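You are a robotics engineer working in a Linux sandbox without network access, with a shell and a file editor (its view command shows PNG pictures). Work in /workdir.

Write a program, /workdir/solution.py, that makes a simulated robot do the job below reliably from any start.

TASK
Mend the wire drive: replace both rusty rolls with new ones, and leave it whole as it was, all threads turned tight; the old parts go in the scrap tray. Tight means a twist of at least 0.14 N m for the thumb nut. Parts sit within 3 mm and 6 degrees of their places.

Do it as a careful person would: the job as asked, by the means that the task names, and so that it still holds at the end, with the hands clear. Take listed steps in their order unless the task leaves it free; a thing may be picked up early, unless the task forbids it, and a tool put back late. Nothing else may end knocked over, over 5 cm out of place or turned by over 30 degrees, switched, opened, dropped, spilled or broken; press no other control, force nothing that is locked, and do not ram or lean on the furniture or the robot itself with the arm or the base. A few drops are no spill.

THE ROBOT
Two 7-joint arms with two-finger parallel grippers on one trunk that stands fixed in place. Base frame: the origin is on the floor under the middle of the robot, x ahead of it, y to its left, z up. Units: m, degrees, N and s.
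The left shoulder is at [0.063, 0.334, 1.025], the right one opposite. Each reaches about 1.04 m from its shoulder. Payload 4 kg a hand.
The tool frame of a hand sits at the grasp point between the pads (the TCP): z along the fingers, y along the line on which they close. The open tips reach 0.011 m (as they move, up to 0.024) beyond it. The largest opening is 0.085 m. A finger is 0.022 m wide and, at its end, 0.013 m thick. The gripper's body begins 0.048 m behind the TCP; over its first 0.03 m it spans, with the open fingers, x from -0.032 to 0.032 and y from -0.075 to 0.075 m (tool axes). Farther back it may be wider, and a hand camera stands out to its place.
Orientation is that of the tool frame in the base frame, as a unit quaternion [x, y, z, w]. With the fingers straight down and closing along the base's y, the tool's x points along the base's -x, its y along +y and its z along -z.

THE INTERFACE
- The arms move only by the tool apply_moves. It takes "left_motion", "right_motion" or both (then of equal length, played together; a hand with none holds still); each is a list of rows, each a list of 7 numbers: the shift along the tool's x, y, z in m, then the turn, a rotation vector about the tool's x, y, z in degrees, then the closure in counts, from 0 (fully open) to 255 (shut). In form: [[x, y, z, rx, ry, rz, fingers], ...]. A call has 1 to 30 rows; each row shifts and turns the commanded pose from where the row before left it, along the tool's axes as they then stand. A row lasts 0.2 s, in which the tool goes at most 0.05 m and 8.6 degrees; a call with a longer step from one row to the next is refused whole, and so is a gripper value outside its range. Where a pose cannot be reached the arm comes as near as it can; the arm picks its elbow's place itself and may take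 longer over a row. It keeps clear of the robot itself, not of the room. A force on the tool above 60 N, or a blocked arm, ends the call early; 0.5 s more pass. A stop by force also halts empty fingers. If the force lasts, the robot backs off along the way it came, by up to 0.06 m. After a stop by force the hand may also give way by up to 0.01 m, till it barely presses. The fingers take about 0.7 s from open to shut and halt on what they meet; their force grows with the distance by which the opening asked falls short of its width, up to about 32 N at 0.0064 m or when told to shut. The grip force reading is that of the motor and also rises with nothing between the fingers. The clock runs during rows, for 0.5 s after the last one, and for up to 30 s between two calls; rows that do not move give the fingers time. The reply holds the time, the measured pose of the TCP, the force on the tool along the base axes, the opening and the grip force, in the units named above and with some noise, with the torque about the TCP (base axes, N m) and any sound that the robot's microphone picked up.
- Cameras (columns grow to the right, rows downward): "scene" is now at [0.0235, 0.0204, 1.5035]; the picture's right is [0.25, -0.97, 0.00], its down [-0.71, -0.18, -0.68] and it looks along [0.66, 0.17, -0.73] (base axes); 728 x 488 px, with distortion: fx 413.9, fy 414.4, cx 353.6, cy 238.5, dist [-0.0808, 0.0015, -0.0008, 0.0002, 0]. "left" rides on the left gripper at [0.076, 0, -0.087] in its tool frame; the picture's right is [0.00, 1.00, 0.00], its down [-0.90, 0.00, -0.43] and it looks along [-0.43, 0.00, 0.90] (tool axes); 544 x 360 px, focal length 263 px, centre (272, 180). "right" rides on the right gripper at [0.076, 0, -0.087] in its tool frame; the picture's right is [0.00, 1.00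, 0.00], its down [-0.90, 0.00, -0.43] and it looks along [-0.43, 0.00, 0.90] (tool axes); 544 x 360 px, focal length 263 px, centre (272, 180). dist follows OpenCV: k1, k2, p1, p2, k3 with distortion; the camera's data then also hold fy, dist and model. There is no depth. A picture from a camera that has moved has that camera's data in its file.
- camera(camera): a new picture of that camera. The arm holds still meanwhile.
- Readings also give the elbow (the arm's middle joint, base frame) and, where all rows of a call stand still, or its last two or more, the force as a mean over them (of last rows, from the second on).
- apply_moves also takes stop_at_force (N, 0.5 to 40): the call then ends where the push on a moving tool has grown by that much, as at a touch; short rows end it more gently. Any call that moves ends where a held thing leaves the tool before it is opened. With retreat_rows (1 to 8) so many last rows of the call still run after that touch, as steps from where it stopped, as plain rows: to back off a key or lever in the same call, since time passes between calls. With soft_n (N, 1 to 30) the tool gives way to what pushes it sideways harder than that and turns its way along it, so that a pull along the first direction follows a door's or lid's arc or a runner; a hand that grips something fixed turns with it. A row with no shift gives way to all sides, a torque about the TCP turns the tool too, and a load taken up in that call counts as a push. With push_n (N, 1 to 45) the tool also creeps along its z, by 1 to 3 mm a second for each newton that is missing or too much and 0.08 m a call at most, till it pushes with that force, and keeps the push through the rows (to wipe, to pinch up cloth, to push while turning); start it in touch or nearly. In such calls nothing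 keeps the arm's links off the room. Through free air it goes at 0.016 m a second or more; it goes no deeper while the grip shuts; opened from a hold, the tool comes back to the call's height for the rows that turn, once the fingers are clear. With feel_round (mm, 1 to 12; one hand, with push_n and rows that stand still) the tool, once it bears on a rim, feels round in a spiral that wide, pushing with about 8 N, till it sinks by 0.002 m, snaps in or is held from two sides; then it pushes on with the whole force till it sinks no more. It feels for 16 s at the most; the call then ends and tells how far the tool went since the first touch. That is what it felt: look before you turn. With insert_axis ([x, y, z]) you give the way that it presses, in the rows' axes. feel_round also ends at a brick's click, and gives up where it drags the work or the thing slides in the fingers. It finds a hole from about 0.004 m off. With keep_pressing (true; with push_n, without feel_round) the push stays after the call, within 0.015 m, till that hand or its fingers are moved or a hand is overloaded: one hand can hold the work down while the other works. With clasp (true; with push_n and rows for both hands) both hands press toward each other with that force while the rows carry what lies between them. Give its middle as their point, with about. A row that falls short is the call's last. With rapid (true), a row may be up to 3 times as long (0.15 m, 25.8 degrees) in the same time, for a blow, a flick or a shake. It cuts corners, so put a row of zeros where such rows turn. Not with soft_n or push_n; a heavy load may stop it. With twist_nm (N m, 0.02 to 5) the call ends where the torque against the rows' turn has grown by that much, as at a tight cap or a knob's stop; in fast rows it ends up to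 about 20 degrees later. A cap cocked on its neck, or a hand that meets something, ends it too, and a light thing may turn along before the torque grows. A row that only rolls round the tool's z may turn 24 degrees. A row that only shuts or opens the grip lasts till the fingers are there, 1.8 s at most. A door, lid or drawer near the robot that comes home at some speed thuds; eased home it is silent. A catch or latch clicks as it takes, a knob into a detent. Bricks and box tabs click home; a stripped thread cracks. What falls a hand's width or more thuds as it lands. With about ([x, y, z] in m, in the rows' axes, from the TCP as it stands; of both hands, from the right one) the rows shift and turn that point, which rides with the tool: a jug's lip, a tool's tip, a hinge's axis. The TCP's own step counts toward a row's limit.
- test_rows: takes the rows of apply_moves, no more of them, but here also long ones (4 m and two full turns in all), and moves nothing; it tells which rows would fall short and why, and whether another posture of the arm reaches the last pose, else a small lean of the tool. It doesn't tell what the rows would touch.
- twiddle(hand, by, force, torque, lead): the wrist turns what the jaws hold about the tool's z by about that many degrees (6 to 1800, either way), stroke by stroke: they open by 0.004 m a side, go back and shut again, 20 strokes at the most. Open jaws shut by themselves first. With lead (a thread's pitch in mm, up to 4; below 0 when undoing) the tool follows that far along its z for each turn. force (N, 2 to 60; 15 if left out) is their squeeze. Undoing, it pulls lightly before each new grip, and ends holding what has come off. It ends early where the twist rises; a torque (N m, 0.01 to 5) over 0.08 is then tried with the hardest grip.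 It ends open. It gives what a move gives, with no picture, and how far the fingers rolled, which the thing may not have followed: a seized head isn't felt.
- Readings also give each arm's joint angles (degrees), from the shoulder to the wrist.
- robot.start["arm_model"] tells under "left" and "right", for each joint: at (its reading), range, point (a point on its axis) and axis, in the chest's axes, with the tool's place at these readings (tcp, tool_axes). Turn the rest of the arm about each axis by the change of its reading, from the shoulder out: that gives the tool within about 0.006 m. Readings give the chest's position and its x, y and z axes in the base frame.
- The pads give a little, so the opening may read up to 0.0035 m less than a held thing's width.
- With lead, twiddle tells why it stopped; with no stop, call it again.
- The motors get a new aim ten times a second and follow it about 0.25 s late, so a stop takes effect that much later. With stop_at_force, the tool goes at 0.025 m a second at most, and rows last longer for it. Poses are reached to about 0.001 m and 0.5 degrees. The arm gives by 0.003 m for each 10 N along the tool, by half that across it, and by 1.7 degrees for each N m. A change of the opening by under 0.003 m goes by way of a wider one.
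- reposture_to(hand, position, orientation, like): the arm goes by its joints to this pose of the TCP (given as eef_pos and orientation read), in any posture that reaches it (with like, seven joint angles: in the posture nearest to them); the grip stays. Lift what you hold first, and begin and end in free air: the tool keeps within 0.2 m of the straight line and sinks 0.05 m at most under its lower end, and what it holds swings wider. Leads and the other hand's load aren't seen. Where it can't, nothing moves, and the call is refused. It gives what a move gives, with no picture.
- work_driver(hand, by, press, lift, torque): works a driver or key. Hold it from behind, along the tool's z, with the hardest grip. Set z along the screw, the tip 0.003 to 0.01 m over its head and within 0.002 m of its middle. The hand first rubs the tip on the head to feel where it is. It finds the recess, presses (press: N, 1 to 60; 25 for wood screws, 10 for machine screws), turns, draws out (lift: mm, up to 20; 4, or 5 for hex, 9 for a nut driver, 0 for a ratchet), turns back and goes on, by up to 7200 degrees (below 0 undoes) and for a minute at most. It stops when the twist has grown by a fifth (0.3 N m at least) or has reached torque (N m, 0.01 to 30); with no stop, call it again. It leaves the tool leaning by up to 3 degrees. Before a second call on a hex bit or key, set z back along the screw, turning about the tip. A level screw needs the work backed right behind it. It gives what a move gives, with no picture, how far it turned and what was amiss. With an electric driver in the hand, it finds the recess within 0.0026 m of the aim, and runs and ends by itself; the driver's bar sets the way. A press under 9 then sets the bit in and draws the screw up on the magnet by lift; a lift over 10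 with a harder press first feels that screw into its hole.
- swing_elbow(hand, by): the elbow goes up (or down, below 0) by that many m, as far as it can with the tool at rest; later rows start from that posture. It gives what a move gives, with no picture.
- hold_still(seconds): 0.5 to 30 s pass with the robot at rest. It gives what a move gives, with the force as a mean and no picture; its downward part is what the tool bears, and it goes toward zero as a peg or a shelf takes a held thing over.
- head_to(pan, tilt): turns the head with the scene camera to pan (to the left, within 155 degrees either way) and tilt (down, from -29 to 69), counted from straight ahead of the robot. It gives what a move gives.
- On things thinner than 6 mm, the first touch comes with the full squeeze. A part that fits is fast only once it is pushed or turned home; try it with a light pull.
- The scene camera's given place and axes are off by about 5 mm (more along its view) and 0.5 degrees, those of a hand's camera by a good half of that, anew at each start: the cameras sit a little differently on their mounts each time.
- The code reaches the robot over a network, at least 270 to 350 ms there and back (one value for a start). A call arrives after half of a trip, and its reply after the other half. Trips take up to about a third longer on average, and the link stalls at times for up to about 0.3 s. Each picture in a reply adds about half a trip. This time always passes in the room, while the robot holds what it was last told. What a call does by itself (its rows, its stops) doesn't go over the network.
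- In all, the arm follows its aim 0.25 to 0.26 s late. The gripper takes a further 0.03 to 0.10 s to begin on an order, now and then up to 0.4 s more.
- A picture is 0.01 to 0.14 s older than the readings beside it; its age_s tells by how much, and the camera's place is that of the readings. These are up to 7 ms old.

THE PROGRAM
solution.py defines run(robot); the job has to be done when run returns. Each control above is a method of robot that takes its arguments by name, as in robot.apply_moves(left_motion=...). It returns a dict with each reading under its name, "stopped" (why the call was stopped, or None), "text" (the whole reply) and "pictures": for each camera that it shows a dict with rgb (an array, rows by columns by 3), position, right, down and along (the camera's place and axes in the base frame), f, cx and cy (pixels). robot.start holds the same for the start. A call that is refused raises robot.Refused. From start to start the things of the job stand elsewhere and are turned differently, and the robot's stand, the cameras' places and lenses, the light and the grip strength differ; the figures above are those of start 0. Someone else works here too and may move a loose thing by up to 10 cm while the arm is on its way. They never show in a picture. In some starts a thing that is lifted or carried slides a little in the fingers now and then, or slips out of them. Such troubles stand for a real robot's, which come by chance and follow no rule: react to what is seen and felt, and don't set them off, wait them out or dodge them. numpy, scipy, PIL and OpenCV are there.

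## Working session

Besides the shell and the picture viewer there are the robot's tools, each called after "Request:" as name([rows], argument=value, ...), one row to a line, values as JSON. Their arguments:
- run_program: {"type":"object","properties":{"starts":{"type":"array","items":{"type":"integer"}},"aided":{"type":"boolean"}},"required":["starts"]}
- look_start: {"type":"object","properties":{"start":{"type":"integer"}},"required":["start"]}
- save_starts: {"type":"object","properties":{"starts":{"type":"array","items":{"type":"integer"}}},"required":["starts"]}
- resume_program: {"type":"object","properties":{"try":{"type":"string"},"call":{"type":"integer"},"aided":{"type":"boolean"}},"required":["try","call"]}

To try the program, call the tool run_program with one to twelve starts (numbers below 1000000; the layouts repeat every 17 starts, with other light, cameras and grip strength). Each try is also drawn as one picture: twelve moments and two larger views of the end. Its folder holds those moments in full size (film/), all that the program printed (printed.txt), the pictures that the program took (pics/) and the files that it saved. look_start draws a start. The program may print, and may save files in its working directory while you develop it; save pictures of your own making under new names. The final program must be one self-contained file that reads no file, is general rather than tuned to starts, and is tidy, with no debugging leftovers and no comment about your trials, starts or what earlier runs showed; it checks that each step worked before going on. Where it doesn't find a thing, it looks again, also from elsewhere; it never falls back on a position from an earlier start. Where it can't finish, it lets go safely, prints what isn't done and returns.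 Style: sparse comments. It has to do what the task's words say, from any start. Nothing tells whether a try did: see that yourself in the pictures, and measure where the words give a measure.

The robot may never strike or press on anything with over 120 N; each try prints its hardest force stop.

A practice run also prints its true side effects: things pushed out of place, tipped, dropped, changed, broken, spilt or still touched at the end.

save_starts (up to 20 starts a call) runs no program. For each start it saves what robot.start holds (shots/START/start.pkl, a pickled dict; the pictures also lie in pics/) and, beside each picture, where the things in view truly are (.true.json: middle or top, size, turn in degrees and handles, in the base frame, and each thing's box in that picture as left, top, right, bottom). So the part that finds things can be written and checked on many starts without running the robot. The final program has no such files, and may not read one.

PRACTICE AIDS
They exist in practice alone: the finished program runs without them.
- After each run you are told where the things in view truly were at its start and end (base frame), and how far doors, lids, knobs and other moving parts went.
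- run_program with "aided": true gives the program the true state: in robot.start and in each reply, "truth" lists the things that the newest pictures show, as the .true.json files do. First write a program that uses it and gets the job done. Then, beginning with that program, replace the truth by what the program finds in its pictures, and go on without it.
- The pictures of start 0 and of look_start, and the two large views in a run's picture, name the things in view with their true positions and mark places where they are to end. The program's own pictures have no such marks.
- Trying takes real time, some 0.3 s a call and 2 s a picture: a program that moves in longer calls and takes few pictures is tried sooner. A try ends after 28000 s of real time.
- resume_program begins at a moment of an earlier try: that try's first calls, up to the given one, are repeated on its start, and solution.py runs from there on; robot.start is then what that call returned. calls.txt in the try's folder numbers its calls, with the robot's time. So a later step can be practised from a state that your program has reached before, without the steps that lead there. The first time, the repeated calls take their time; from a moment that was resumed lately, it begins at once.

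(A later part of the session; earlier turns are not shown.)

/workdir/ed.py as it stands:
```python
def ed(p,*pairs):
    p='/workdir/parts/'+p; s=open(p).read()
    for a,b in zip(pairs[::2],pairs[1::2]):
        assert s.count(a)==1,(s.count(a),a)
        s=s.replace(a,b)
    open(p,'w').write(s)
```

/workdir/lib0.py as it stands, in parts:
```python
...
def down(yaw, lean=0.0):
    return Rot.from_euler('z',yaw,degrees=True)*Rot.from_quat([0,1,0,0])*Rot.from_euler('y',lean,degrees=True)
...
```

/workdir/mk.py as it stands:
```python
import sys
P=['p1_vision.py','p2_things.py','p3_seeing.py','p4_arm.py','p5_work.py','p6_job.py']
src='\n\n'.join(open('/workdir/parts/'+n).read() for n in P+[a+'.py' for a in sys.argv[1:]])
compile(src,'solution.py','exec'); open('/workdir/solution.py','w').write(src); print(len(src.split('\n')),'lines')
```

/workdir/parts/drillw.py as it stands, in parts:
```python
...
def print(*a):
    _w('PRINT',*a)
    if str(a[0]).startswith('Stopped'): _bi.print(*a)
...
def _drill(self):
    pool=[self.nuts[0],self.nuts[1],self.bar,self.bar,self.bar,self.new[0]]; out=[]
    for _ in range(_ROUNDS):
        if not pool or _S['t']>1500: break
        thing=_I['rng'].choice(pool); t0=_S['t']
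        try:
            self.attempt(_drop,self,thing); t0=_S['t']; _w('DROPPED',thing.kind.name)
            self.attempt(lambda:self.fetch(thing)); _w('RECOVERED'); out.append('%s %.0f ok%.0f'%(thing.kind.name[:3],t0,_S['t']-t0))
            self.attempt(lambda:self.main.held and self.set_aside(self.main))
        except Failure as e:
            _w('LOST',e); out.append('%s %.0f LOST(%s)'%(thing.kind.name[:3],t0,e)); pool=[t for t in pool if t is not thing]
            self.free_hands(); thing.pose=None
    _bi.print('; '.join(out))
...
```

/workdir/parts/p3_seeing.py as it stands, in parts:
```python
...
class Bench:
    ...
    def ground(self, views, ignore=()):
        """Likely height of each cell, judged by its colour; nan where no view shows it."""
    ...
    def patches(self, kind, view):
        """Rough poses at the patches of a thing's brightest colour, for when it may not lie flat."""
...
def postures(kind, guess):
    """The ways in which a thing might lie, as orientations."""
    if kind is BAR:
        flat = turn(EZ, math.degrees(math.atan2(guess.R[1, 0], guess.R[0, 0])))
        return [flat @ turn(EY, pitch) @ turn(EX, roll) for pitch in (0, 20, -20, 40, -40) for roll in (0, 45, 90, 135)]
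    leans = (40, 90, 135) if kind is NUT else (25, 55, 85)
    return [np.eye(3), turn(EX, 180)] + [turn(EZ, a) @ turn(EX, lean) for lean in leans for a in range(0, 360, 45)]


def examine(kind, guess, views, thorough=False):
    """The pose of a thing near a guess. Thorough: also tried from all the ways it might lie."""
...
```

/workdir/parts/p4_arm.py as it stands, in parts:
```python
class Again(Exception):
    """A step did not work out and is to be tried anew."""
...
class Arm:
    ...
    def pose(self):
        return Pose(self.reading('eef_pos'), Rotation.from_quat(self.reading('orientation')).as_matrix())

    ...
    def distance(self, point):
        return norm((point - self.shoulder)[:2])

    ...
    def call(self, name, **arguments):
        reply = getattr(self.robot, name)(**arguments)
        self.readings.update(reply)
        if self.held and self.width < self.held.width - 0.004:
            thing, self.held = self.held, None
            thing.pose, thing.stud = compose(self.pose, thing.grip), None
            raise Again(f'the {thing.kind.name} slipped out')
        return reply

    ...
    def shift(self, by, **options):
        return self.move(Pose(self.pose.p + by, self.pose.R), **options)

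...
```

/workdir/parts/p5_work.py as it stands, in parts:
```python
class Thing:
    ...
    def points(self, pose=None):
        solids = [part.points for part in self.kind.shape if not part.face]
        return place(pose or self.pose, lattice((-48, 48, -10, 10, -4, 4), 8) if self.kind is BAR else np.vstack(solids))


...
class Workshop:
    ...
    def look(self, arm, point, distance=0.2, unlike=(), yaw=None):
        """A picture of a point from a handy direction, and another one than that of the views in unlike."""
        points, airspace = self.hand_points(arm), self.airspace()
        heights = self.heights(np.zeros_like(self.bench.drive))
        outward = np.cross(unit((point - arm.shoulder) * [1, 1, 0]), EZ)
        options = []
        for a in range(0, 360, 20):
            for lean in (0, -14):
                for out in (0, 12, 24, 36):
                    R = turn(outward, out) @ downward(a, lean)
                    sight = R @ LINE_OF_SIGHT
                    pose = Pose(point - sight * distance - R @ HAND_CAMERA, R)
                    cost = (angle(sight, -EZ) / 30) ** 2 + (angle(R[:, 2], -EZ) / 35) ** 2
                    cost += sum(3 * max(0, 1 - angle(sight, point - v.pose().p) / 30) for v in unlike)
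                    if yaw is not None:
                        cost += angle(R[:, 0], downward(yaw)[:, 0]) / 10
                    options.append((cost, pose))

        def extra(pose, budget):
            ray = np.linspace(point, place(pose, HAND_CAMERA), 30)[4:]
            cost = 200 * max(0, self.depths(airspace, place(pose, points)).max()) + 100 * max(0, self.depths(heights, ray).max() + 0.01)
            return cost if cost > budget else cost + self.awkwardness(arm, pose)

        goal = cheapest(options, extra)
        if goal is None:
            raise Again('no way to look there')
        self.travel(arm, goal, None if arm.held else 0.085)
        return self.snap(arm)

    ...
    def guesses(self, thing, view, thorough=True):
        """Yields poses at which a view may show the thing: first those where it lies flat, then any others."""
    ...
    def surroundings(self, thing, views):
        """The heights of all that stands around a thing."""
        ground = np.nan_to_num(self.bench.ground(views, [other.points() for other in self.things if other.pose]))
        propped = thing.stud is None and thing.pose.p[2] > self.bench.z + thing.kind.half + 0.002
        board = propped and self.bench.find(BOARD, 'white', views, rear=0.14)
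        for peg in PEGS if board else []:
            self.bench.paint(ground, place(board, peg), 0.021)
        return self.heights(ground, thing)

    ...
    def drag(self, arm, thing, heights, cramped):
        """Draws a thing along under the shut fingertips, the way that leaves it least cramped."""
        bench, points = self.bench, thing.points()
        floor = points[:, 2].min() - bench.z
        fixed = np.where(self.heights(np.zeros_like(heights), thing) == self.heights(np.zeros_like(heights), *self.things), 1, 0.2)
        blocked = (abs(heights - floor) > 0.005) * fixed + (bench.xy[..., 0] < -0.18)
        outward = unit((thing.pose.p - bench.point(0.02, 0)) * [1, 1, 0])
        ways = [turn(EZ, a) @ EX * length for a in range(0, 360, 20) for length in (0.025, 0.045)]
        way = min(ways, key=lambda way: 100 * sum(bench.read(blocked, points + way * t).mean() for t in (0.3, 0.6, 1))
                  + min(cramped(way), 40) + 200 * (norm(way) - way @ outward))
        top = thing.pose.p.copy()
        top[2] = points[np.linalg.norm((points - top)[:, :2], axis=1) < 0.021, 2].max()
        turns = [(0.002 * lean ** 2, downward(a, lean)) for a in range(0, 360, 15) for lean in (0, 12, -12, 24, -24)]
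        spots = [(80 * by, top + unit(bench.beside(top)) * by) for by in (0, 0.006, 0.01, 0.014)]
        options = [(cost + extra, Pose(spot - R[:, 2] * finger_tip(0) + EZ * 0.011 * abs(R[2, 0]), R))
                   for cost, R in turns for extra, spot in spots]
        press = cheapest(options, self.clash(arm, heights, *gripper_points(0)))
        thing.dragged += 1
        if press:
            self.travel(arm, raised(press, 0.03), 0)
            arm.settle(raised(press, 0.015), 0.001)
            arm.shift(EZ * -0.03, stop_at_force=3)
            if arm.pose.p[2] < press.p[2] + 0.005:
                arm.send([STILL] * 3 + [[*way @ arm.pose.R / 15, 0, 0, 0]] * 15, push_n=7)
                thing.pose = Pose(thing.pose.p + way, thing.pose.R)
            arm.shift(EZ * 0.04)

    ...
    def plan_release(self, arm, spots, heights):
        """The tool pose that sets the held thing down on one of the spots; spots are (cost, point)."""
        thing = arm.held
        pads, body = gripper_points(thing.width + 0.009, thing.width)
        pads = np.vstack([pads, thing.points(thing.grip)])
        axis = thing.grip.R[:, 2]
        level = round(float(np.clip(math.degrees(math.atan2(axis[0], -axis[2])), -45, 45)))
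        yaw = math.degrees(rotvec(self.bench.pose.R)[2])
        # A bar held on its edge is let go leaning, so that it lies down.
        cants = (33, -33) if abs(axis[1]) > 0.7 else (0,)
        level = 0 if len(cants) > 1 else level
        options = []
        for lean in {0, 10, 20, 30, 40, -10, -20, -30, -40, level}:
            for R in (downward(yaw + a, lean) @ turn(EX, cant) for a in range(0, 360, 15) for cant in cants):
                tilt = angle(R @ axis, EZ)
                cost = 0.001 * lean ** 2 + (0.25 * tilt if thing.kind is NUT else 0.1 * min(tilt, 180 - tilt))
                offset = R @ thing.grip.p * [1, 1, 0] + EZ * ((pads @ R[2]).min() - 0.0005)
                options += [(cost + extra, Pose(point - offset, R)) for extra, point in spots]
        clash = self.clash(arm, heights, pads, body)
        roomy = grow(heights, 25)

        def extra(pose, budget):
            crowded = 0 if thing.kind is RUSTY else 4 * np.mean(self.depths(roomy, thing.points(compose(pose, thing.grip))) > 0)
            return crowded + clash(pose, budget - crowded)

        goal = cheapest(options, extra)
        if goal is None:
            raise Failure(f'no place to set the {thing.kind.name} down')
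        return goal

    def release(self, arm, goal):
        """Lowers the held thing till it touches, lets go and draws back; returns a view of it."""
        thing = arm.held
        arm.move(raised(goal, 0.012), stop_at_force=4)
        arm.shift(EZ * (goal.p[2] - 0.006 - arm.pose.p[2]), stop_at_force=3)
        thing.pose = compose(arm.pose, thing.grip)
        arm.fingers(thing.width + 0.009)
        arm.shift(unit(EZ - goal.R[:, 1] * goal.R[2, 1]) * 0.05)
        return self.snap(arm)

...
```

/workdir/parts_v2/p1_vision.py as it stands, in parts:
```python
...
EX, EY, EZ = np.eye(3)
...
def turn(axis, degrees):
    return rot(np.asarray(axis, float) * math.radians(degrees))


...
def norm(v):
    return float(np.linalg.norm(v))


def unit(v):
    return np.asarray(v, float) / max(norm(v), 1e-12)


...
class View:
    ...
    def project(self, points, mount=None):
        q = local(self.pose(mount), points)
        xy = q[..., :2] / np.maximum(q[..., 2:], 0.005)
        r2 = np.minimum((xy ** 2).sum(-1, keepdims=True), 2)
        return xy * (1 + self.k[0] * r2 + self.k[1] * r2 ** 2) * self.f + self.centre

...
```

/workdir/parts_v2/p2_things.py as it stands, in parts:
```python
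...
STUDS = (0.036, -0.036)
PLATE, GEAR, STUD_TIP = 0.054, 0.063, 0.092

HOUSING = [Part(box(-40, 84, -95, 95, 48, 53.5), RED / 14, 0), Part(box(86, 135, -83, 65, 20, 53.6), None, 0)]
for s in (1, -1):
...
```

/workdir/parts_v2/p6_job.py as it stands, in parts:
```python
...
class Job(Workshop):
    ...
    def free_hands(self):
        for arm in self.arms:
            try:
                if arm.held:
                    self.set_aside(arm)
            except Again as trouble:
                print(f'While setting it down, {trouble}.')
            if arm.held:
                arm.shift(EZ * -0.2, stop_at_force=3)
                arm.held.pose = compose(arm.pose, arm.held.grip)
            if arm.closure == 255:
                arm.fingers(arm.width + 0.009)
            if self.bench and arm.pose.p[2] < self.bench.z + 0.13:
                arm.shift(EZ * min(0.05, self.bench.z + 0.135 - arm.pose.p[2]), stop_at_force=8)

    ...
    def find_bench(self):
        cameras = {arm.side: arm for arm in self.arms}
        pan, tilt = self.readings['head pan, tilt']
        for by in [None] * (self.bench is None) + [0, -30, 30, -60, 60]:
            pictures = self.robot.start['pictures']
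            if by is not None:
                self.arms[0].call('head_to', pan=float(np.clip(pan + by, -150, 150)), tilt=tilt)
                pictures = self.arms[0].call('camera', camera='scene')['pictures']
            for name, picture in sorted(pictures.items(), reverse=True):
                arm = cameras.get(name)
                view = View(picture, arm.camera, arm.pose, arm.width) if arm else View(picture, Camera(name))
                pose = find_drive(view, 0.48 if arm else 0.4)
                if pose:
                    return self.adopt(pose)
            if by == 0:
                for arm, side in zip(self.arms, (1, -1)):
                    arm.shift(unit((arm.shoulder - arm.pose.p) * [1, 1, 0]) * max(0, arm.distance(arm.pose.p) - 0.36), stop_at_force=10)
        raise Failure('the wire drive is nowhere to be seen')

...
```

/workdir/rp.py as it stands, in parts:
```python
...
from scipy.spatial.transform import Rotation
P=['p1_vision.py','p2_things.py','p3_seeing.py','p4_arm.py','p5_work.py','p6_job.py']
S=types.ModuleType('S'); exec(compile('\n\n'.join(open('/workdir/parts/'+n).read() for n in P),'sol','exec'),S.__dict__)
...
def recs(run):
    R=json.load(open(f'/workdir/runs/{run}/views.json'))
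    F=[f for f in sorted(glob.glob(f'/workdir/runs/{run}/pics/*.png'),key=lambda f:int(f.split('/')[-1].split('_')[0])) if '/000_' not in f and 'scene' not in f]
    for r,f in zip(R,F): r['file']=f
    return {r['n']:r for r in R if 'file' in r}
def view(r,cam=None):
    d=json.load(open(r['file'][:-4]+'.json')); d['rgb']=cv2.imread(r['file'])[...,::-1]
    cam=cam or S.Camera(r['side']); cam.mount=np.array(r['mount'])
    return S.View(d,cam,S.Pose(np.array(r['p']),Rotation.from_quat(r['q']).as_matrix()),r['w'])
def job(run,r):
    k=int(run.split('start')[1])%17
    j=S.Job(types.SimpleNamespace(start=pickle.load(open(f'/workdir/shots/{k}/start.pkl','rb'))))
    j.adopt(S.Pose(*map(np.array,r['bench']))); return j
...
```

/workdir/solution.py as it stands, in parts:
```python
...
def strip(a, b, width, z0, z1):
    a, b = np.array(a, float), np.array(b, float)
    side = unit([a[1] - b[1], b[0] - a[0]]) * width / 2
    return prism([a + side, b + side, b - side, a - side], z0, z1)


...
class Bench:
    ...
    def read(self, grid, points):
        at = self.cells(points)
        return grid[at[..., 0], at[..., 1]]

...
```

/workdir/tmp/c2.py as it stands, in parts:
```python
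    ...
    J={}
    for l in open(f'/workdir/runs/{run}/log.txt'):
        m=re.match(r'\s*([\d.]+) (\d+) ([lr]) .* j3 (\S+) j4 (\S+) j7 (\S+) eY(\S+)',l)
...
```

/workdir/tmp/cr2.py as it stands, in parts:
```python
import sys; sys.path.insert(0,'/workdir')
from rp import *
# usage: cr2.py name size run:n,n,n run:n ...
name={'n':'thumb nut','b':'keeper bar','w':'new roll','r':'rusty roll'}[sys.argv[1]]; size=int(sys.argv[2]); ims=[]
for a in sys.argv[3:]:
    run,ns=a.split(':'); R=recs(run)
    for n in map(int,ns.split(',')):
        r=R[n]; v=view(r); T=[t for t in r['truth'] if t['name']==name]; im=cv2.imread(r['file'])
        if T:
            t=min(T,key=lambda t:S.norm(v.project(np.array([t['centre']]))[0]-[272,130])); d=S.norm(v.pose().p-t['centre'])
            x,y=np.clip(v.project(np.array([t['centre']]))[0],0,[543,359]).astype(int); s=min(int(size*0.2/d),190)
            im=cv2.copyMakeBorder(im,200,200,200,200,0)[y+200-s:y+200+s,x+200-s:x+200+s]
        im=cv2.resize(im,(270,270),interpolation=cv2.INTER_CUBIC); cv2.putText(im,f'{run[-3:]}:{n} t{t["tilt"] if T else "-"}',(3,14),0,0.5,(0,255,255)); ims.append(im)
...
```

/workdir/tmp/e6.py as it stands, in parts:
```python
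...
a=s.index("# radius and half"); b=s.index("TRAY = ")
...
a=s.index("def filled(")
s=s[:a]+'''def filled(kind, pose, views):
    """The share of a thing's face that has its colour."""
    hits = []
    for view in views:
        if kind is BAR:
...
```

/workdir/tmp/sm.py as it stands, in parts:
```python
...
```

```bash
cd /workdir; python3 - <<'E'
from ed import ed
ed('p5_work.py',"""        arm.shift(unit(EZ - goal.R[:, 1] * goal.R[2, 1]) * 0.05)
""","""        if abs(goal.R[2, 1]) > 0.3:
            arm.shift(unit(goal.R[:, 2] * [-1, -1, 0]) * 0.022 + EZ * 0.004, stop_at_force=5)
        arm.shift(EZ * 0.05)
""","# A bar held on its edge is let go leaning, so that it lies down.","# A bar held on its edge is let go leaning, and tipped over as the hand leaves.",
"""        level = 0 if len(cants) > 1 else level
        options = []
        for lean in {0, 10, 20, 30, 40, -10, -20, -30, -40, level}:
""","""        options = []
        for lean in {0} if any(cants) else {0, 10, 20, 30, 40, -10, -20, -30, -40, level}:
""")
E
sed -i 's/pool=\[self.nuts\[0\],self.nuts\[1\],self.bar,self.bar,self.bar,self.new\[0\]\]/pool=[self.bar]/' parts/drillw.py
python3 mk.py dbg drillw
```

```text
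1820 lines
```

Request:
run_program(starts=[212,217,219,224], aided=true)

```text
start 212: the program ran to its end; ended at 1470 s after 604 calls; force stops 0; side effects: none; picture: runs/022_start212/film.png
truly, at the start (base frame, m): new roll middle [0.673, -0.133, 0.758], turned -174.0 degrees; new roll middle [0.603, 0.06, 0.746], turned 39.0 degrees; keeper bar middle [0.704, 0.12, 0.819], turned -90.0 degrees; thumb nut middle [0.704, 0.156, 0.833], turned -90.0 degrees; thumb nut middle [0.704, 0.084, 0.833], turned -90.0 degrees; rusty roll middle [0.704, 0.156, 0.809], turned -90.0 degrees; rusty roll middle [0.704, 0.084, 0.809], turned -90.0 degrees; scrap top [0.619, 0.268, 0.744], turned -105.0 degrees; roll board middle [0.658, -0.11, 0.75], turned -89.0 degrees; scrap tray middle [0.619, 0.268, 0.755], turned -105.0 degrees
truly, at the end (base frame, m): new roll middle [0.673, -0.133, 0.758], turned -174.0 degrees; new roll middle [0.593, 0.06, 0.746], turned 43.0 degrees; keeper bar middle [0.56, -0.19, 0.744], turned 15.0 degrees; thumb nut middle [0.558, 0.153, 0.749], turned 64.0 degrees; thumb nut middle [0.596, -0.025, 0.749], turned 21.0 degrees; rusty roll middle [0.704, 0.156, 0.809], turned -90.0 degrees; rusty roll middle [0.705, 0.084, 0.809], turned -90.0 degrees; scrap top [0.633, 0.32, 0.744], turned -131.0 degrees; scrap tray middle [0.633, 0.32, 0.755], turned -131.0 degrees; roll board middle [0.658, -0.11, 0.75], turned -89.0 degrees
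kee 433 ok151; kee 648 ok63; kee 760 ok341; kee 1148 LOST(the keeper bar cannot be taken squarely)
end 1470 s

start 217: the program ran to its end; ended at 1219 s after 433 calls; force stops 0; side effects: none; picture: runs/022_start217/film.png
truly, at the start (base frame, m): new roll middle [0.404, -0.402, 0.746], turned 23.0 degrees; new roll middle [0.391, -0.671, 0.756], turned 16.0 degrees; keeper bar middle [0.512, -0.484, 0.819], turned -135.0 degrees; thumb nut middle [0.537, -0.458, 0.833], turned -135.0 degrees; thumb nut middle [0.486, -0.509, 0.833], turned -135.0 degrees; rusty roll middle [0.537, -0.458, 0.809], turned -135.0 degrees; rusty roll middle [0.486, -0.509, 0.809], turned -135.0 degrees; scrap top [0.591, -0.263, 0.744], turned -137.0 degrees; roll board middle [0.387, -0.618, 0.75], turned -128.0 degrees
truly, at the end (base frame, m): new roll middle [0.403, -0.392, 0.746], turned 15.0 degrees; new roll middle [0.391, -0.671, 0.756], turned 16.0 degrees; keeper bar middle [0.513, -0.407, 0.788], turned 131.0 degrees; thumb nut middle [0.478, -0.348, 0.749], turned 31.0 degrees; thumb nut middle [0.29, -0.53, 0.749], turned 0.0 degrees; rusty roll middle [0.537, -0.458, 0.809], turned -135.0 degrees; rusty roll middle [0.486, -0.509, 0.809], turned -135.0 degrees; scrap top [0.591, -0.263, 0.744], turned -137.0 degrees; roll board middle [0.387, -0.618, 0.75], turned -128.0 degrees; scrap tray middle [0.591, -0.263, 0.755], turned -137.0 degrees
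kee 396 ok65; kee 510 ok95; kee 654 LOST(a keeper bar is nowhere to be seen)
end 1218 s

start 219: the program ran to its end; ended at 1525 s after 700 calls; force stops 0; side effects: none; picture: runs/022_start219/film.png
truly, at the start (base frame, m): new roll middle [0.619, 0.134, 0.746], turned 164.0 degrees; new roll middle [0.728, -0.17, 0.746], turned -57.0 degrees; keeper bar middle [0.704, 0.12, 0.819], turned -90.0 degrees; thumb nut middle [0.704, 0.156, 0.833], turned -90.0 degrees; thumb nut middle [0.704, 0.084, 0.833], turned -90.0 degrees; rusty roll middle [0.704, 0.156, 0.809], turned -90.0 degrees; rusty roll middle [0.704, 0.084, 0.809], turned -90.0 degrees; scrap top [0.753, 0.353, 0.744], turned -115.0 degrees; roll board middle [0.701, -0.095, 0.75], turned -90.0 degrees; scrap tray middle [0.753, 0.353, 0.755], turned -115.0 degrees
truly, at the end (base frame, m): new roll middle [0.608, 0.139, 0.746], turned 154.0 degrees; new roll middle [0.728, -0.17, 0.746], turned -57.0 degrees; keeper bar middle [0.58, -0.04, 0.744], turned 90.0 degrees; thumb nut middle [0.592, 0.233, 0.749], turned 47.0 degrees; thumb nut middle [0.548, 0.055, 0.749], turned 47.0 degrees; rusty roll middle [0.704, 0.156, 0.809], turned -90.0 degrees; rusty roll middle [0.704, 0.084, 0.809], turned -90.0 degrees; scrap top [0.753, 0.353, 0.744], turned -115.0 degrees; roll board middle [0.701, -0.095, 0.75], turned -90.0 degrees; scrap tray middle [0.753, 0.353, 0.755], turned -115.0 degrees
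kee 436 ok58; kee 544 ok68; kee 660 ok57; kee 767 ok66; kee 888 ok68; kee 1005 ok137; kee 1198 ok72; kee 1322 ok103; kee 1472 ok33
end 1525 s

start 224: the program ran to its end; ended at 1579 s after 651 calls; force stops 0; side effects: none; picture: runs/022_start224/film.png
truly, at the start (base frame, m): new roll middle [0.689, -0.046, 0.758], turned -39.0 degrees; new roll middle [0.634, 0.194, 0.746], turned -13.0 degrees; keeper bar middle [0.704, 0.17, 0.819], turned -90.0 degrees; thumb nut middle [0.704, 0.206, 0.833], turned -90.0 degrees; thumb nut middle [0.704, 0.134, 0.833], turned -90.0 degrees; rusty roll middle [0.704, 0.206, 0.809], turned -90.0 degrees; rusty roll middle [0.704, 0.134, 0.809], turned -90.0 degrees; scrap top [0.714, 0.432, 0.744], turned -52.0 degrees
truly, at the end (base frame, m): 
kee 427 ok95; kee 573 ok67; kee 694 ok418; kee 1163 ok54; kee 1266 ok56; kee 1369 ok29; kee 1446 ok113
end 1579 s
```

```bash
cd /workdir; cat > tmp/g.sh <<'E'
echo "== $1"; python3 tmp/sm.py $1 $2 $3 $4 | grep -v "${5:-regard}\|STOP\|confirm" | sed 's/PRINT Trying again: //; s/keeper bar//; s/> plan_grasp \(left\|right\) *-> /PG/; s/> plan_release \(left\|right\) -> /PR/; s/\.[0-9]//g; s/ [0-9]* PIC//' | tr '\n' '|' | cut -c1-2000; echo
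E
sh tmp/g.sh 022_start212 755 1105 kee; sh tmp/g.sh 022_start212 1140 1470 kee; sh tmp/g.sh 022_start224 690 1115 kee;  sh tmp/g.sh 022_start217 645 760 kee; grep -h "plan_release.*tilt14[5-8]" runs/022*/log.txt | wc -l; python3 tmp/cr2.py b 220 022_start217:$(grep "PIC" runs/022_start217/log.txt | awk '$1>654 && $1<700 {printf "%s,",$2}' | sed 's/,$//')
```

```text
== 022_start212
759 DROPPED |763 kee[-68,22,40]t90|1010  PG<[-72,23,62] tilt160>|1029 kee[-86,22,74]t90|1029  PR<[-158,-80,47] tilt147>|1034 kee[-171,-77,77]t57|1043 kee[-182,-76,9]t90|1054  PG<[-176,-116,34] tilt180>|1068 kee[-183,-75,39]t90|1068  PR<[-163,-255,32] tilt147>|1072 the  slipped out.|1080 kee[-151,-105,3]|1086  PG<[-150,-105,25] tilt180>|1101 kee[-149,-106,33]|1101 RECOVERED|1101  PR<[-170,-289,26] tilt179>|

== 022_start212
1142 INJECT  [-52,-44,99]|1148 DROPPED |1152 kee[-60,-17,3]|1173 there was no room to take the .|1180 kee[-65,-18,3]|1200 there was no room to take the .|1207 kee[-83,3,3]|1230 there was no room to take the .|1236 kee[-123,19,3]|1245  PG<[-126,-17,25] tilt180>|1259 kee[-122,19,33]|1259  PR<[-154,-96,29] tilt180>|1263 kee[-171,-64,53]t4|1270 kee[-173,-64,3]|1282  PG<[-155,-95,25] tilt180>|1296 kee[-173,-63,33]|1296  PR<[-153,-306,27] tilt179>|1300 kee[-172,-275,53]t1|1308 kee[-171,-275,3]|1320  PG<[-161,-292,25] tilt180>|1334 kee[-171,-275,33]|1334  PR<[-83,-326,37] tilt170>|1338 kee[-95,-314,62]t9|1345 kee[-95,-315,3]|1356  PG<[-96,-313,25] tilt170>|1369 kee[-96,-314,33]|1369  PR<[-167,-324,40] tilt170>|1375 kee[-170,-329,68]t20|1383 kee[-171,-331,3]|1397  PG<[-160,-314,25] tilt180>|1409 kee[-171,-331,33]|1409  PR<[-170,-234,55] tilt150>|1413 kee[-174,-239,74]t33|1420 kee[-171,-237,3]|1435  PG<[-161,-219,25] tilt180>|1449 kee[-171,-237,33]|1449  PR<[-128,-305,37] tilt170>|1453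 kee[-144,-309,61]t10|1460 kee[-144,-310,3]|1460 LOST the  cannot be taken squarely|1464 PRINT Done: drill.|

== 022_start224
694 DROPPED |698 kee[-73,-45,47]t90|712  PG<[-73,-34,66] tilt135>|719 the  does not show where it was.|1045  PG<[-73,-33,80] tilt135>|1064 kee[-74,-44,77]t90|1064  PR<[-152,-134,48] tilt160>|1072 kee[-145,-159,73]t25|1080 kee[-146,-157,3]|1093  PG<[-146,-157,25] tilt180>|1111 kee[-146,-158,32]|1111 RECOVERED|1111  PR<[-122,-266,25] tilt180>|

== 022_start217
648 INJECT  [-57,54,98]|654 DROPPED |658 kee[-53,55,48]t90|

5
```

View /workdir/tmp/o.png

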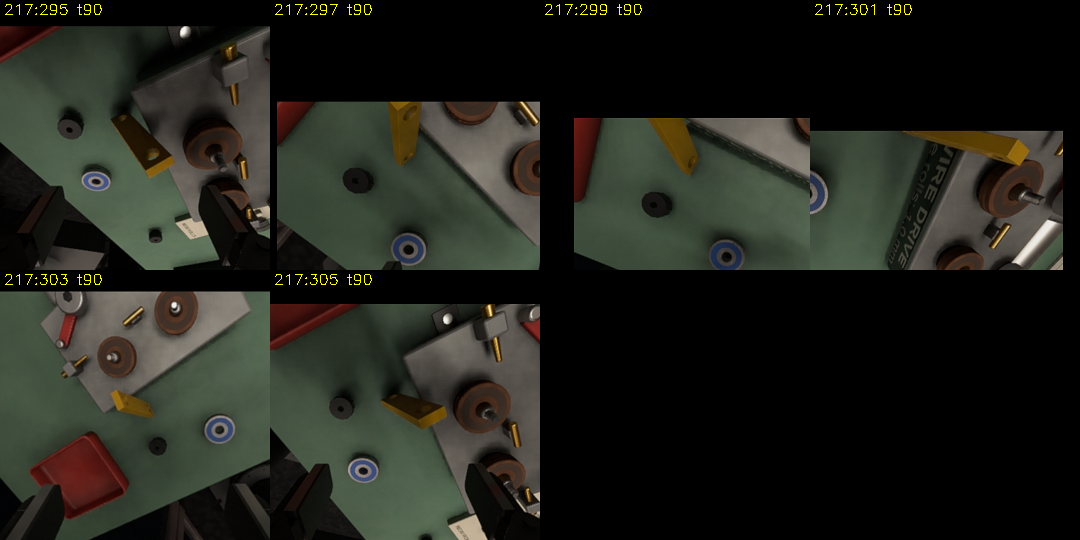

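```bash
cd /workdir; python3 - <<'E'
from ed import ed
ed('p3_seeing.py',"""        return [flat @ turn(EY, pitch) @ turn(EX, roll) for pitch in (0, 20, -20, 40, -40) for roll in (0, 45, 90, 135)]
""","""        return [flat @ turn(EY, pitch) @ turn(EX, roll) for pitch in range(-66, 67, 22) for roll in (0, 45, 90, 135)]
""")
ed('p5_work.py',"""        ground = np.nan_to_num(self.bench.ground(views, [other.points() for other in self.things if other.pose]))
""","""        ground = np.nan_to_num(self.bench.ground(views, [other.points() for other in self.things if other.pose]))
        ground[(self.bench.xy[..., 0] < FRONT) & (ground > 0.04)] = 0
""","(bench.xy[..., 0] < -0.18)","(bench.xy[..., 0] < FRONT)")
ed('p2_things.py',"PLATE, GEAR, STUD_TIP = 0.054, 0.063, 0.092\n","PLATE, GEAR, STUD_TIP = 0.054, 0.063, 0.092\nFRONT = -0.18\n")
E
cat > tmp/c5.py <<'E'
from rp import *
import sys,multiprocessing as mp,time
cases=[]
for run,t0,t1 in (('022_start217',654,730),('022_start212',759,840),('022_start224',694,790),('021_start224',1007,1080)):
    for l in open(f'/workdir/runs/{run}/log.txt'):
        if 'PIC' in l and t0<float(l[:7])<t1: cases.append((run,int(l.split()[1])))
def go(c):
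    run,n=c; R=recs(run); r=R[n]
    tr=[x for x in r['truth'] if x['name']=='keeper bar']
    if not tr: return None
    tr=tr[0]; j=job(run,r); v=view(r); c0=np.array(tr['centre'])
    for th in j.things: th.pose=None
    j.bar.stud=None; o=''
    for g in list(j.guesses(j.bar,v))[:4]:
        f=S.examine(S.BAR,g,[v]); o+=' | err %.0f pitch %.0f s%.2f'%(S.norm(g.p-c0)*1e3,np.degrees(np.arcsin(abs(g.R[2,0]))),f.score)
    return '%s %d d%.2f px%s patches %s'%(run,n,S.norm(v.pose().p-c0),v.project(c0).round(),[round(S.norm(p.p-c0)*1e3) for p in j.bench.patches(S.BAR,v)][:6])+o
with mp.Pool(2) as p:
    for r in p.imap(go,cases):
        if r: print(r)
E
time python3 tmp/c5.py
```

```text
022_start217 295 d0.16 px[276. 153.] patches [77, 26] | err 76 pitch 50 s0.87 | err 104 pitch 18 s0.41
022_start217 297 d0.18 px[181.  48.] patches [41] | err 6 pitch 69 s0.52
022_start217 299 d0.18 px[142.  24.] patches [41] | err 46 pitch 1 s0.00 | err 2 pitch 70 s0.75 | err 52 pitch 9 s0.44 | err 35 pitch 71 s0.44
022_start217 301 d0.16 px[379.   7.] patches [23] | err 19 pitch 6 s0.59 | err 46 pitch 25 s0.56 | err 26 pitch 88 s0.84 | err 38 pitch 38 s0.65
022_start217 303 d0.28 px[262. 132.] patches [41, 17] | err 33 pitch 60 s0.52 | err 11 pitch 53 s0.40 | err 19 pitch 65 s0.53
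022_start217 305 d0.17 px[282. 142.] patches [47, 19]
022_start217 307 d0.16 px[246. 107.] patches [43, 18] | err 6 pitch 69 s0.52 | err 3 pitch 69 s0.70
022_start217 309 d0.20 px[272. 141.] patches [40, 18] | err 36 pitch 79 s0.82 | err 48 pitch 69 s0.68 | err 35 pitch 75 s0.49
022_start217 311 d0.20 px[261. 150.] patches [46] | err 13 pitch 69 s0.54 | err 1 pitch 69 s0.75 | err 35 pitch 62 s0.53 | err 13 pitch 69 s0.54
022_start217 313 d0.31 px[347. 200.] patches [48, 17] | err 53 pitch 9 s0.37 | err 55 pitch 69 s0.62 | err 22 pitch 59 s0.57
022_start212 322 d0.18 px[298. 160.] patches [41, 28] | err 42 pitch 17 s0.39 | err 23 pitch 45 s0.55 | err 2 pitch 45 s0.66
022_start212 324 d0.22 px[286. 146.] patches [31, 25] | err 41 pitch 51 s0.06 | err 11 pitch 42 s0.91 | err 9 pitch 48 s0.91
022_start212 326 d0.17 px[312. 125.] patches [32, 26] | err 13 pitch 43 s0.40 | err 42 pitch 47 s0.03 | err 9 pitch 45 s0.55 | err 19 pitch 42 s0.83
022_start212 328 d0.20 px[272. 131.] patches [38, 25] | err 48 pitch 17 s0.40 | err 23 pitch 49 s0.30 | err 45 pitch 48 s0.85 | err 33 pitch 46 s0.53
022_start212 330 d0.30 px[274. 150.] patches [34, 25] | err 23 pitch 2 s0.46 | err 37 pitch 47 s0.87 | err 12 pitch 61 s0.74 | err 19 pitch 53 s0.74
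022_start212 332 d0.24 px[273. 137.] patches [31, 25] | err 41 pitch 6 s0.89 | err 21 pitch 39 s0.97 | err 2 pitch 45 s0.97
022_start212 334 d0.22 px[257. 145.] patches [37, 26] | err 38 pitch 26 s0.40 | err 39 pitch 43 s0.84
022_start212 336 d0.16 px[251. 116.] patches [33, 26] | err 30 pitch 4 s0.33 | err 3 pitch 43 s0.95
022_start212 338 d0.18 px[241. 175.] patches [46, 26] | err 16 pitch 46 s0.59 | err 46 pitch 4 s0.44 | err 10 pitch 45 s0.71 | err 19 pitch 48 s0.65
022_start212 340 d0.33 px[405. 140.] patches [39, 26] | err 40 pitch 9 s0.56 | err 60 pitch 1 s0.33 | err 19 pitch 12 s0.34 | err 38 pitch 44 s0.90
022_start212 342 d0.17 px[232.  57.] patches [33] | err 30 pitch 3 s0.04 | err 5 pitch 55 s0.92 | err 24 pitch 56 s0.91
022_start224 302 d0.18 px[309. 165.] patches [60] | err 55 pitch 7 s0.31 | err 5 pitch 89 s0.70 | err 15 pitch 88 s0.69
022_start224 304 d0.16 px[302.  78.] patches [] | err 62 pitch 8 s0.38 | err 2 pitch 89 s0.90
022_start224 306 d0.20 px[288. 125.] patches []
022_start224 308 d0.15 px[276. 126.] patches [210, 2496, 2529] | err 220 pitch 7 s0.47 | err 220 pitch 7 s0.47
022_start224 311 d0.17 px[266. 135.] patches [] | err 1 pitch 90 s0.95
022_start224 313 d0.21 px[278. 131.] patches [47] | err 34 pitch 61 s0.90 | err 43 pitch 60 s0.86
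022_start224 315 d0.29 px[278. 140.] patches [48] | err 50 pitch 60 s0.95
022_start224 317 d0.17 px[217. 101.] patches [] | err 19 pitch 72 s0.67
022_start224 319 d0.20 px[209. 163.] patches [553] | err 49 pitch 3 s0.39 | err 58 pitch 27 s0.64 | err 9 pitch 89 s0.60 | err 28 pitch 84 s0.53
022_start224 321 d0.36 px[473. 145.] patches [59] | err 61 pitch 4 s0.31 | err 104 pitch 48 s0.97
022_start224 323 d0.17 px[209. 147.] patches [43] | err 42 pitch 88 s0.57 | err 57 pitch 72 s0.52 | err 27 pitch 60 s0.47
022_start224 325 d0.19 px[229. 195.] patches [60, 562] | err 43 pitch 4 s0.41 | err 43 pitch 13 s0.33 | err 4 pitch 89 s0.65 | err 20 pitch 72 s0.41
022_start224 327 d0.19 px[146. 204.] patches [58] | err 57 pitch 2 s0.39 | err 4 pitch 89 s0.81 | err 12 pitch 82 s0.55
021_start224 432 d0.17 px[279. 159.] patches [57, 16] | err 49 pitch 18 s0.33 | err 3 pitch 90 s0.82 | err 17 pitch 84 s0.62
021_start224 434 d0.18 px[313.  73.] patches [] | err 12 pitch 78 s0.90
021_start224 436 d0.20 px[279. 129.] patches [54] | err 55 pitch 54 s0.84
021_start224 438 d0.18 px[340. 134.] patches [46] | err 39 pitch 65 s0.88 | err 56 pitch 59 s0.44
021_start224 440 d0.29 px[282. 137.] patches [557] | err 50 pitch 66 s0.94 | err 558 pitch 10 s0.62
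021_start224 442 d0.17 px[219. 148.] patches [42] | err 21 pitch 65 s0.75 | err 3 pitch 90 s0.72 | err 57 pitch 73 s0.60
021_start224 444 d0.19 px[236. 189.] patches [16, 523] | err 9 pitch 88 s0.49 | err 44 pitch 7 s0.39 | err 2 pitch 89 s0.59 | err 23 pitch 87 s0.49
021_start224 447 d0.31 px[256. 201.] patches []
021_start224 449 d0.27 px[353. 170.] patches [443, 50, 16] | err 71 pitch 7 s0.34 | err 7 pitch 89 s0.64 | err 5 pitch 81 s0.58
real	2m36.945s
user	4m16.996s
sys	0m29.072s
```

```bash
cd /workdir; python3 - <<'E'
from ed import ed
ed('p6_job.py',"""                for arm, side in zip(self.arms, (1, -1)):
                    arm.shift(unit((arm.shoulder - arm.pose.p) * [1, 1, 0]) * max(0, arm.distance(arm.pose.p) - 0.36), stop_at_force=10)
""","""                for arm in self.arms:
                    inward = unit((arm.shoulder - arm.pose.p) * [1, 1, 0])
                    arm.shift(inward * max(0, arm.distance(arm.pose.p) - 0.36), stop_at_force=10)
""")
ed('p4_arm.py',"""        reply = getattr(self.robot, name)(**arguments)
""","""        try:
            reply = getattr(self.robot, name)(**arguments)
        except self.robot.Refused as refusal:
            raise Again(f'{name} was refused ({refusal})')
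""")
E
python3 mk.py; python3 - <<'E'
import ast,re,collections
src=open('/workdir/solution.py').read(); L=src.split('\n'); t=ast.parse(src)
print('comments',sum('#' in l for l in L),'docstrings',sum(l.strip().startswith('"""') for l in L),'code',sum(bool(l.strip()) for l in L))
words=collections.Counter(re.findall(r'[A-Za-z_]\w*',src))
names=[n.name for n in ast.walk(t) if isinstance(n,(ast.FunctionDef,ast.ClassDef))]+[n.id for n in ast.walk(t) if isinstance(n,ast.Name) and isinstance(n.ctx,ast.Store)]+[n.attr for n in ast.walk(t) if isinstance(n,ast.Attribute) and isinstance(n.ctx,ast.Store)]
print('once:',sorted({n for n in names if words[n]==1}))
for f in ast.walk(t):
    if isinstance(f,ast.FunctionDef):
        st={n.id for n in ast.walk(f) if isinstance(n,ast.Name) and isinstance(n.ctx,ast.Store)}|{a.arg for a in f.args.args}
        ld={n.id for n in ast.walk(f) if isinstance(n,ast.Name) and isinstance(n.ctx,ast.Load)}
        u=st-ld-{'_','self'}
        if u: print('unused in',f.name,u)
E
grep -n '.\{121,\}' parts/p[1-6]*.py | sed 's/^parts\///'
```

```text
1674 lines
comments 21 docstrings 69 code 1432
once: ['run']
unused in taken {'y'}
p1_vision.py:199:    for index in sorted(range(len(shape)), key=lambda i: -(side * shape[i].points[:, 2]).max() - 1e-5 * abs(shape[i].face)):
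p3_seeing.py:84:            guess = np.select([colour(rgb, name) for name in ('green', 'white', 'blue', 'red')], [0, 0.012, 0.014, 0.03], 0.05)
p3_seeing.py:95:            masks = [(colour(rgb, name) & shown).astype(np.float32) for name in [kind.colour] + ['black'] * (kind is NUT)]
p3_seeing.py:117:                if long and (self.read(grow(self.drive, 25), middle) >= PLATE if level else self.read(self.drive, middle) < PLATE):
p3_seeing.py:158:        means.append(cv2.filter2D(mask, -1, kernel) / np.maximum(cv2.filter2D(shown.astype(np.float32), -1, kernel), 0.6))
p5_work.py:20:        return place(pose or self.pose, lattice((-48, 48, -10, 10, -4, 4), 8) if self.kind is BAR else np.vstack(solids))
p5_work.py:135:            options = [(-40 * room(p) + 6 * norm(p - now.p), Pose(p, downward(yaw))) for p in spots for yaw in range(0, 360, 45)]
p5_work.py:207:            cost = 200 * max(0, self.depths(airspace, place(pose, points)).max()) + 100 * max(0, self.depths(heights, ray).max() + 0.01)
p5_work.py:218:        return [self.bench.point(x, y) for x, y in ((-0.06, 0.17), (-0.1, -0.03), (-0.07, -0.22), (0.07, -0.2), (0.07, 0.17), (0.03, 0))]
p5_work.py:225:        if thing.kind is NUT and z < cv2.erode(self.bench.drive, np.ones((3, 3)))[tuple(self.bench.cells(point))] - 0.004:
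p5_work.py:228:                   and norm(other.pose.p - point) < (0.03 if other.stud is not None else 0.015) for other in self.things)
p5_work.py:238:                if found.score > least and not self.taken(thing, found.pose.p) and all(norm(found.pose.p - p.p) > 0.01 for p in poses):
p5_work.py:244:        seats = [compose(self.bench.pose, seat(kind, y)) for y in ([0] if kind is BAR else [] if kind is NUT else STUDS)]
p5_work.py:322:                                                 (wide, rest, 0.003, 12), (far, rest, 0.003, 1), (backdrop, rest, 0, 8)):
p5_work.py:350:            lines = [unit(d - axis * (axis @ d)) for d in compass if abs(axis @ d) < 0.18] + [d for d in lines if norm(d) > 0.5]
p5_work.py:359:                cost = 0.0015 * lean ** 2 + 20 * abs(y[2]) + sum(4 * (norm(rotvec(R.T @ old)) < 0.4) for old in thing.failed)
p5_work.py:388:        fixed = np.where(self.heights(np.zeros_like(heights), thing) == self.heights(np.zeros_like(heights), *self.things), 1, 0.2)
p5_work.py:425:        if found.score > 0.4 and norm(np.cross(found.pose.p - thing.pose.p, unit(thing.pose.p - view.pose().p))) < 0.004:
p5_work.py:489:            crowded = 0 if thing.kind is RUSTY else 4 * np.mean(self.depths(roomy, thing.points(compose(pose, thing.grip))) > 0)
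p6_job.py:18:        return ([('find the drive', self.find_bench), ('measure the drive', self.measure), ('look over the bench', self.survey)]
p6_job.py:77:        self.main = self.main or min(self.arms, key=lambda arm: max(arm.distance(self.bench.point(0, y)) for y in STUDS))
p6_job.py:98:        found = fit(WORN_DRIVE, pose, views, [0.01, 0.01, 0.01, 1e-4, 1e-4, 0.05], (10, 8, 6, 4, 3, 2, 2), calibrate=True)
p6_job.py:114:                    roll.pose = next((g for g in self.guesses(roll, view, False) if examine(NEW, g, [view]).score > 0.55), None)
p6_job.py:174:        return next((s for s in STUDS if math.hypot(x, y - s) < 0.003 and z > NUT.seat - 0.003 and tilt_of(nut.pose) < 8), None)
p6_job.py:215:            if found.score > 0.35 and self.in_tray(found.pose.p) and all(norm(found.pose.p - p.p) > 0.012 for p in poses):
p6_job.py:229:            spots = [(50 * (abs(x) + abs(y)), place(self.tray, [x, y, 0.004])) for x in (-0.032, -0.025, 0.025, 0.032) for y in (0, -0.02, 0.02)]
p6_job.py:248:        return thing.sure and askew < 4 and abs(x) < (0.004 if thing.kind is NUT else 0.007) and 0.004 < overlap < 2 * thing.kind.half + 0.002
p6_job.py:285:        options = [(3 * turned_round(R), Pose(self.bench.point(0, y, 0.13), R)) for R in (downward(yaw + 90), downward(yaw - 90))]
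```

```bash
cd /workdir && ls && wc -l parts/*.py solution.py && cat mk.py && grep -n '.\{121,\}' parts/p[1-6]*.py
```

```text
data.py
dev.py
ed.py
lg.py
lib0.py
mk.py
mont.py
ortho.py
parts
parts_v1
parts_v2
pics
rp.py
runs
shots
solution.py
start0
tmp
    93 parts/dbg.py
    44 parts/drill.py
    55 parts/drillw.py
    15 parts/inj.py
   274 parts/p1_vision.py
    60 parts/p2_things.py
   206 parts/p3_seeing.py
   187 parts/p4_arm.py
   545 parts/p5_work.py
   391 parts/p6_job.py
    28 parts/t_elbow.py
  1673 solution.py
  3571 total
import sys
P=['p1_vision.py','p2_things.py','p3_seeing.py','p4_arm.py','p5_work.py','p6_job.py']
src='\n\n'.join(open('/workdir/parts/'+n).read() for n in P+[a+'.py' for a in sys.argv[1:]])
compile(src,'solution.py','exec'); open('/workdir/solution.py','w').write(src); print(len(src.split('\n')),'lines')
parts/p1_vision.py:199:    for index in sorted(range(len(shape)), key=lambda i: -(side * shape[i].points[:, 2]).max() - 1e-5 * abs(shape[i].face)):
parts/p3_seeing.py:84:            guess = np.select([colour(rgb, name) for name in ('green', 'white', 'blue', 'red')], [0, 0.012, 0.014, 0.03], 0.05)
parts/p3_seeing.py:95:            masks = [(colour(rgb, name) & shown).astype(np.float32) for name in [kind.colour] + ['black'] * (kind is NUT)]
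parts/p3_seeing.py:117:                if long and (self.read(grow(self.drive, 25), middle) >= PLATE if level else self.read(self.drive, middle) < PLATE):
parts/p3_seeing.py:158:        means.append(cv2.filter2D(mask, -1, kernel) / np.maximum(cv2.filter2D(shown.astype(np.float32), -1, kernel), 0.6))
parts/p5_work.py:20:        return place(pose or self.pose, lattice((-48, 48, -10, 10, -4, 4), 8) if self.kind is BAR else np.vstack(solids))
parts/p5_work.py:135:            options = [(-40 * room(p) + 6 * norm(p - now.p), Pose(p, downward(yaw))) for p in spots for yaw in range(0, 360, 45)]
parts/p5_work.py:207:            cost = 200 * max(0, self.depths(airspace, place(pose, points)).max()) + 100 * max(0, self.depths(heights, ray).max() + 0.01)
parts/p5_work.py:218:        return [self.bench.point(x, y) for x, y in ((-0.06, 0.17), (-0.1, -0.03), (-0.07, -0.22), (0.07, -0.2), (0.07, 0.17), (0.03, 0))]
parts/p5_work.py:225:        if thing.kind is NUT and z < cv2.erode(self.bench.drive, np.ones((3, 3)))[tuple(self.bench.cells(point))] - 0.004:
parts/p5_work.py:228:                   and norm(other.pose.p - point) < (0.03 if other.stud is not None else 0.015) for other in self.things)
parts/p5_work.py:238:                if found.score > least and not self.taken(thing, found.pose.p) and all(norm(found.pose.p - p.p) > 0.01 for p in poses):
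parts/p5_work.py:244:        seats = [compose(self.bench.pose, seat(kind, y)) for y in ([0] if kind is BAR else [] if kind is NUT else STUDS)]
parts/p5_work.py:322:                                                 (wide, rest, 0.003, 12), (far, rest, 0.003, 1), (backdrop, rest, 0, 8)):
parts/p5_work.py:350:            lines = [unit(d - axis * (axis @ d)) for d in compass if abs(axis @ d) < 0.18] + [d for d in lines if norm(d) > 0.5]
parts/p5_work.py:359:                cost = 0.0015 * lean ** 2 + 20 * abs(y[2]) + sum(4 * (norm(rotvec(R.T @ old)) < 0.4) for old in thing.failed)
parts/p5_work.py:388:        fixed = np.where(self.heights(np.zeros_like(heights), thing) == self.heights(np.zeros_like(heights), *self.things), 1, 0.2)
parts/p5_work.py:425:        if found.score > 0.4 and norm(np.cross(found.pose.p - thing.pose.p, unit(thing.pose.p - view.pose().p))) < 0.004:
parts/p5_work.py:489:            crowded = 0 if thing.kind is RUSTY else 4 * np.mean(self.depths(roomy, thing.points(compose(pose, thing.grip))) > 0)
parts/p6_job.py:18:        return ([('find the drive', self.find_bench), ('measure the drive', self.measure), ('look over the bench', self.survey)]
parts/p6_job.py:77:        self.main = self.main or min(self.arms, key=lambda arm: max(arm.distance(self.bench.point(0, y)) for y in STUDS))
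parts/p6_job.py:98:        found = fit(WORN_DRIVE, pose, views, [0.01, 0.01, 0.01, 1e-4, 1e-4, 0.05], (10, 8, 6, 4, 3, 2, 2), calibrate=True)
parts/p6_job.py:114:                    roll.pose = next((g for g in self.guesses(roll, view, False) if examine(NEW, g, [view]).score > 0.55), None)
parts/p6_job.py:174:        return next((s for s in STUDS if math.hypot(x, y - s) < 0.003 and z > NUT.seat - 0.003 and tilt_of(nut.pose) < 8), None)
parts/p6_job.py:215:            if found.score > 0.35 and self.in_tray(found.pose.p) and all(norm(found.pose.p - p.p) > 0.012 for p in poses):
parts/p6_job.py:229:            spots = [(50 * (abs(x) + abs(y)), place(self.tray, [x, y, 0.004])) for x in (-0.032, -0.025, 0.025, 0.032) for y in (0, -0.02, 0.02)]
parts/p6_job.py:248:        return thing.sure and askew < 4 and abs(x) < (0.004 if thing.kind is NUT else 0.007) and 0.004 < overlap < 2 * thing.kind.half + 0.002
parts/p6_job.py:285:        options = [(3 * turned_round(R), Pose(self.bench.point(0, y, 0.13), R)) for R in (downward(yaw + 90), downward(yaw - 90))]
```

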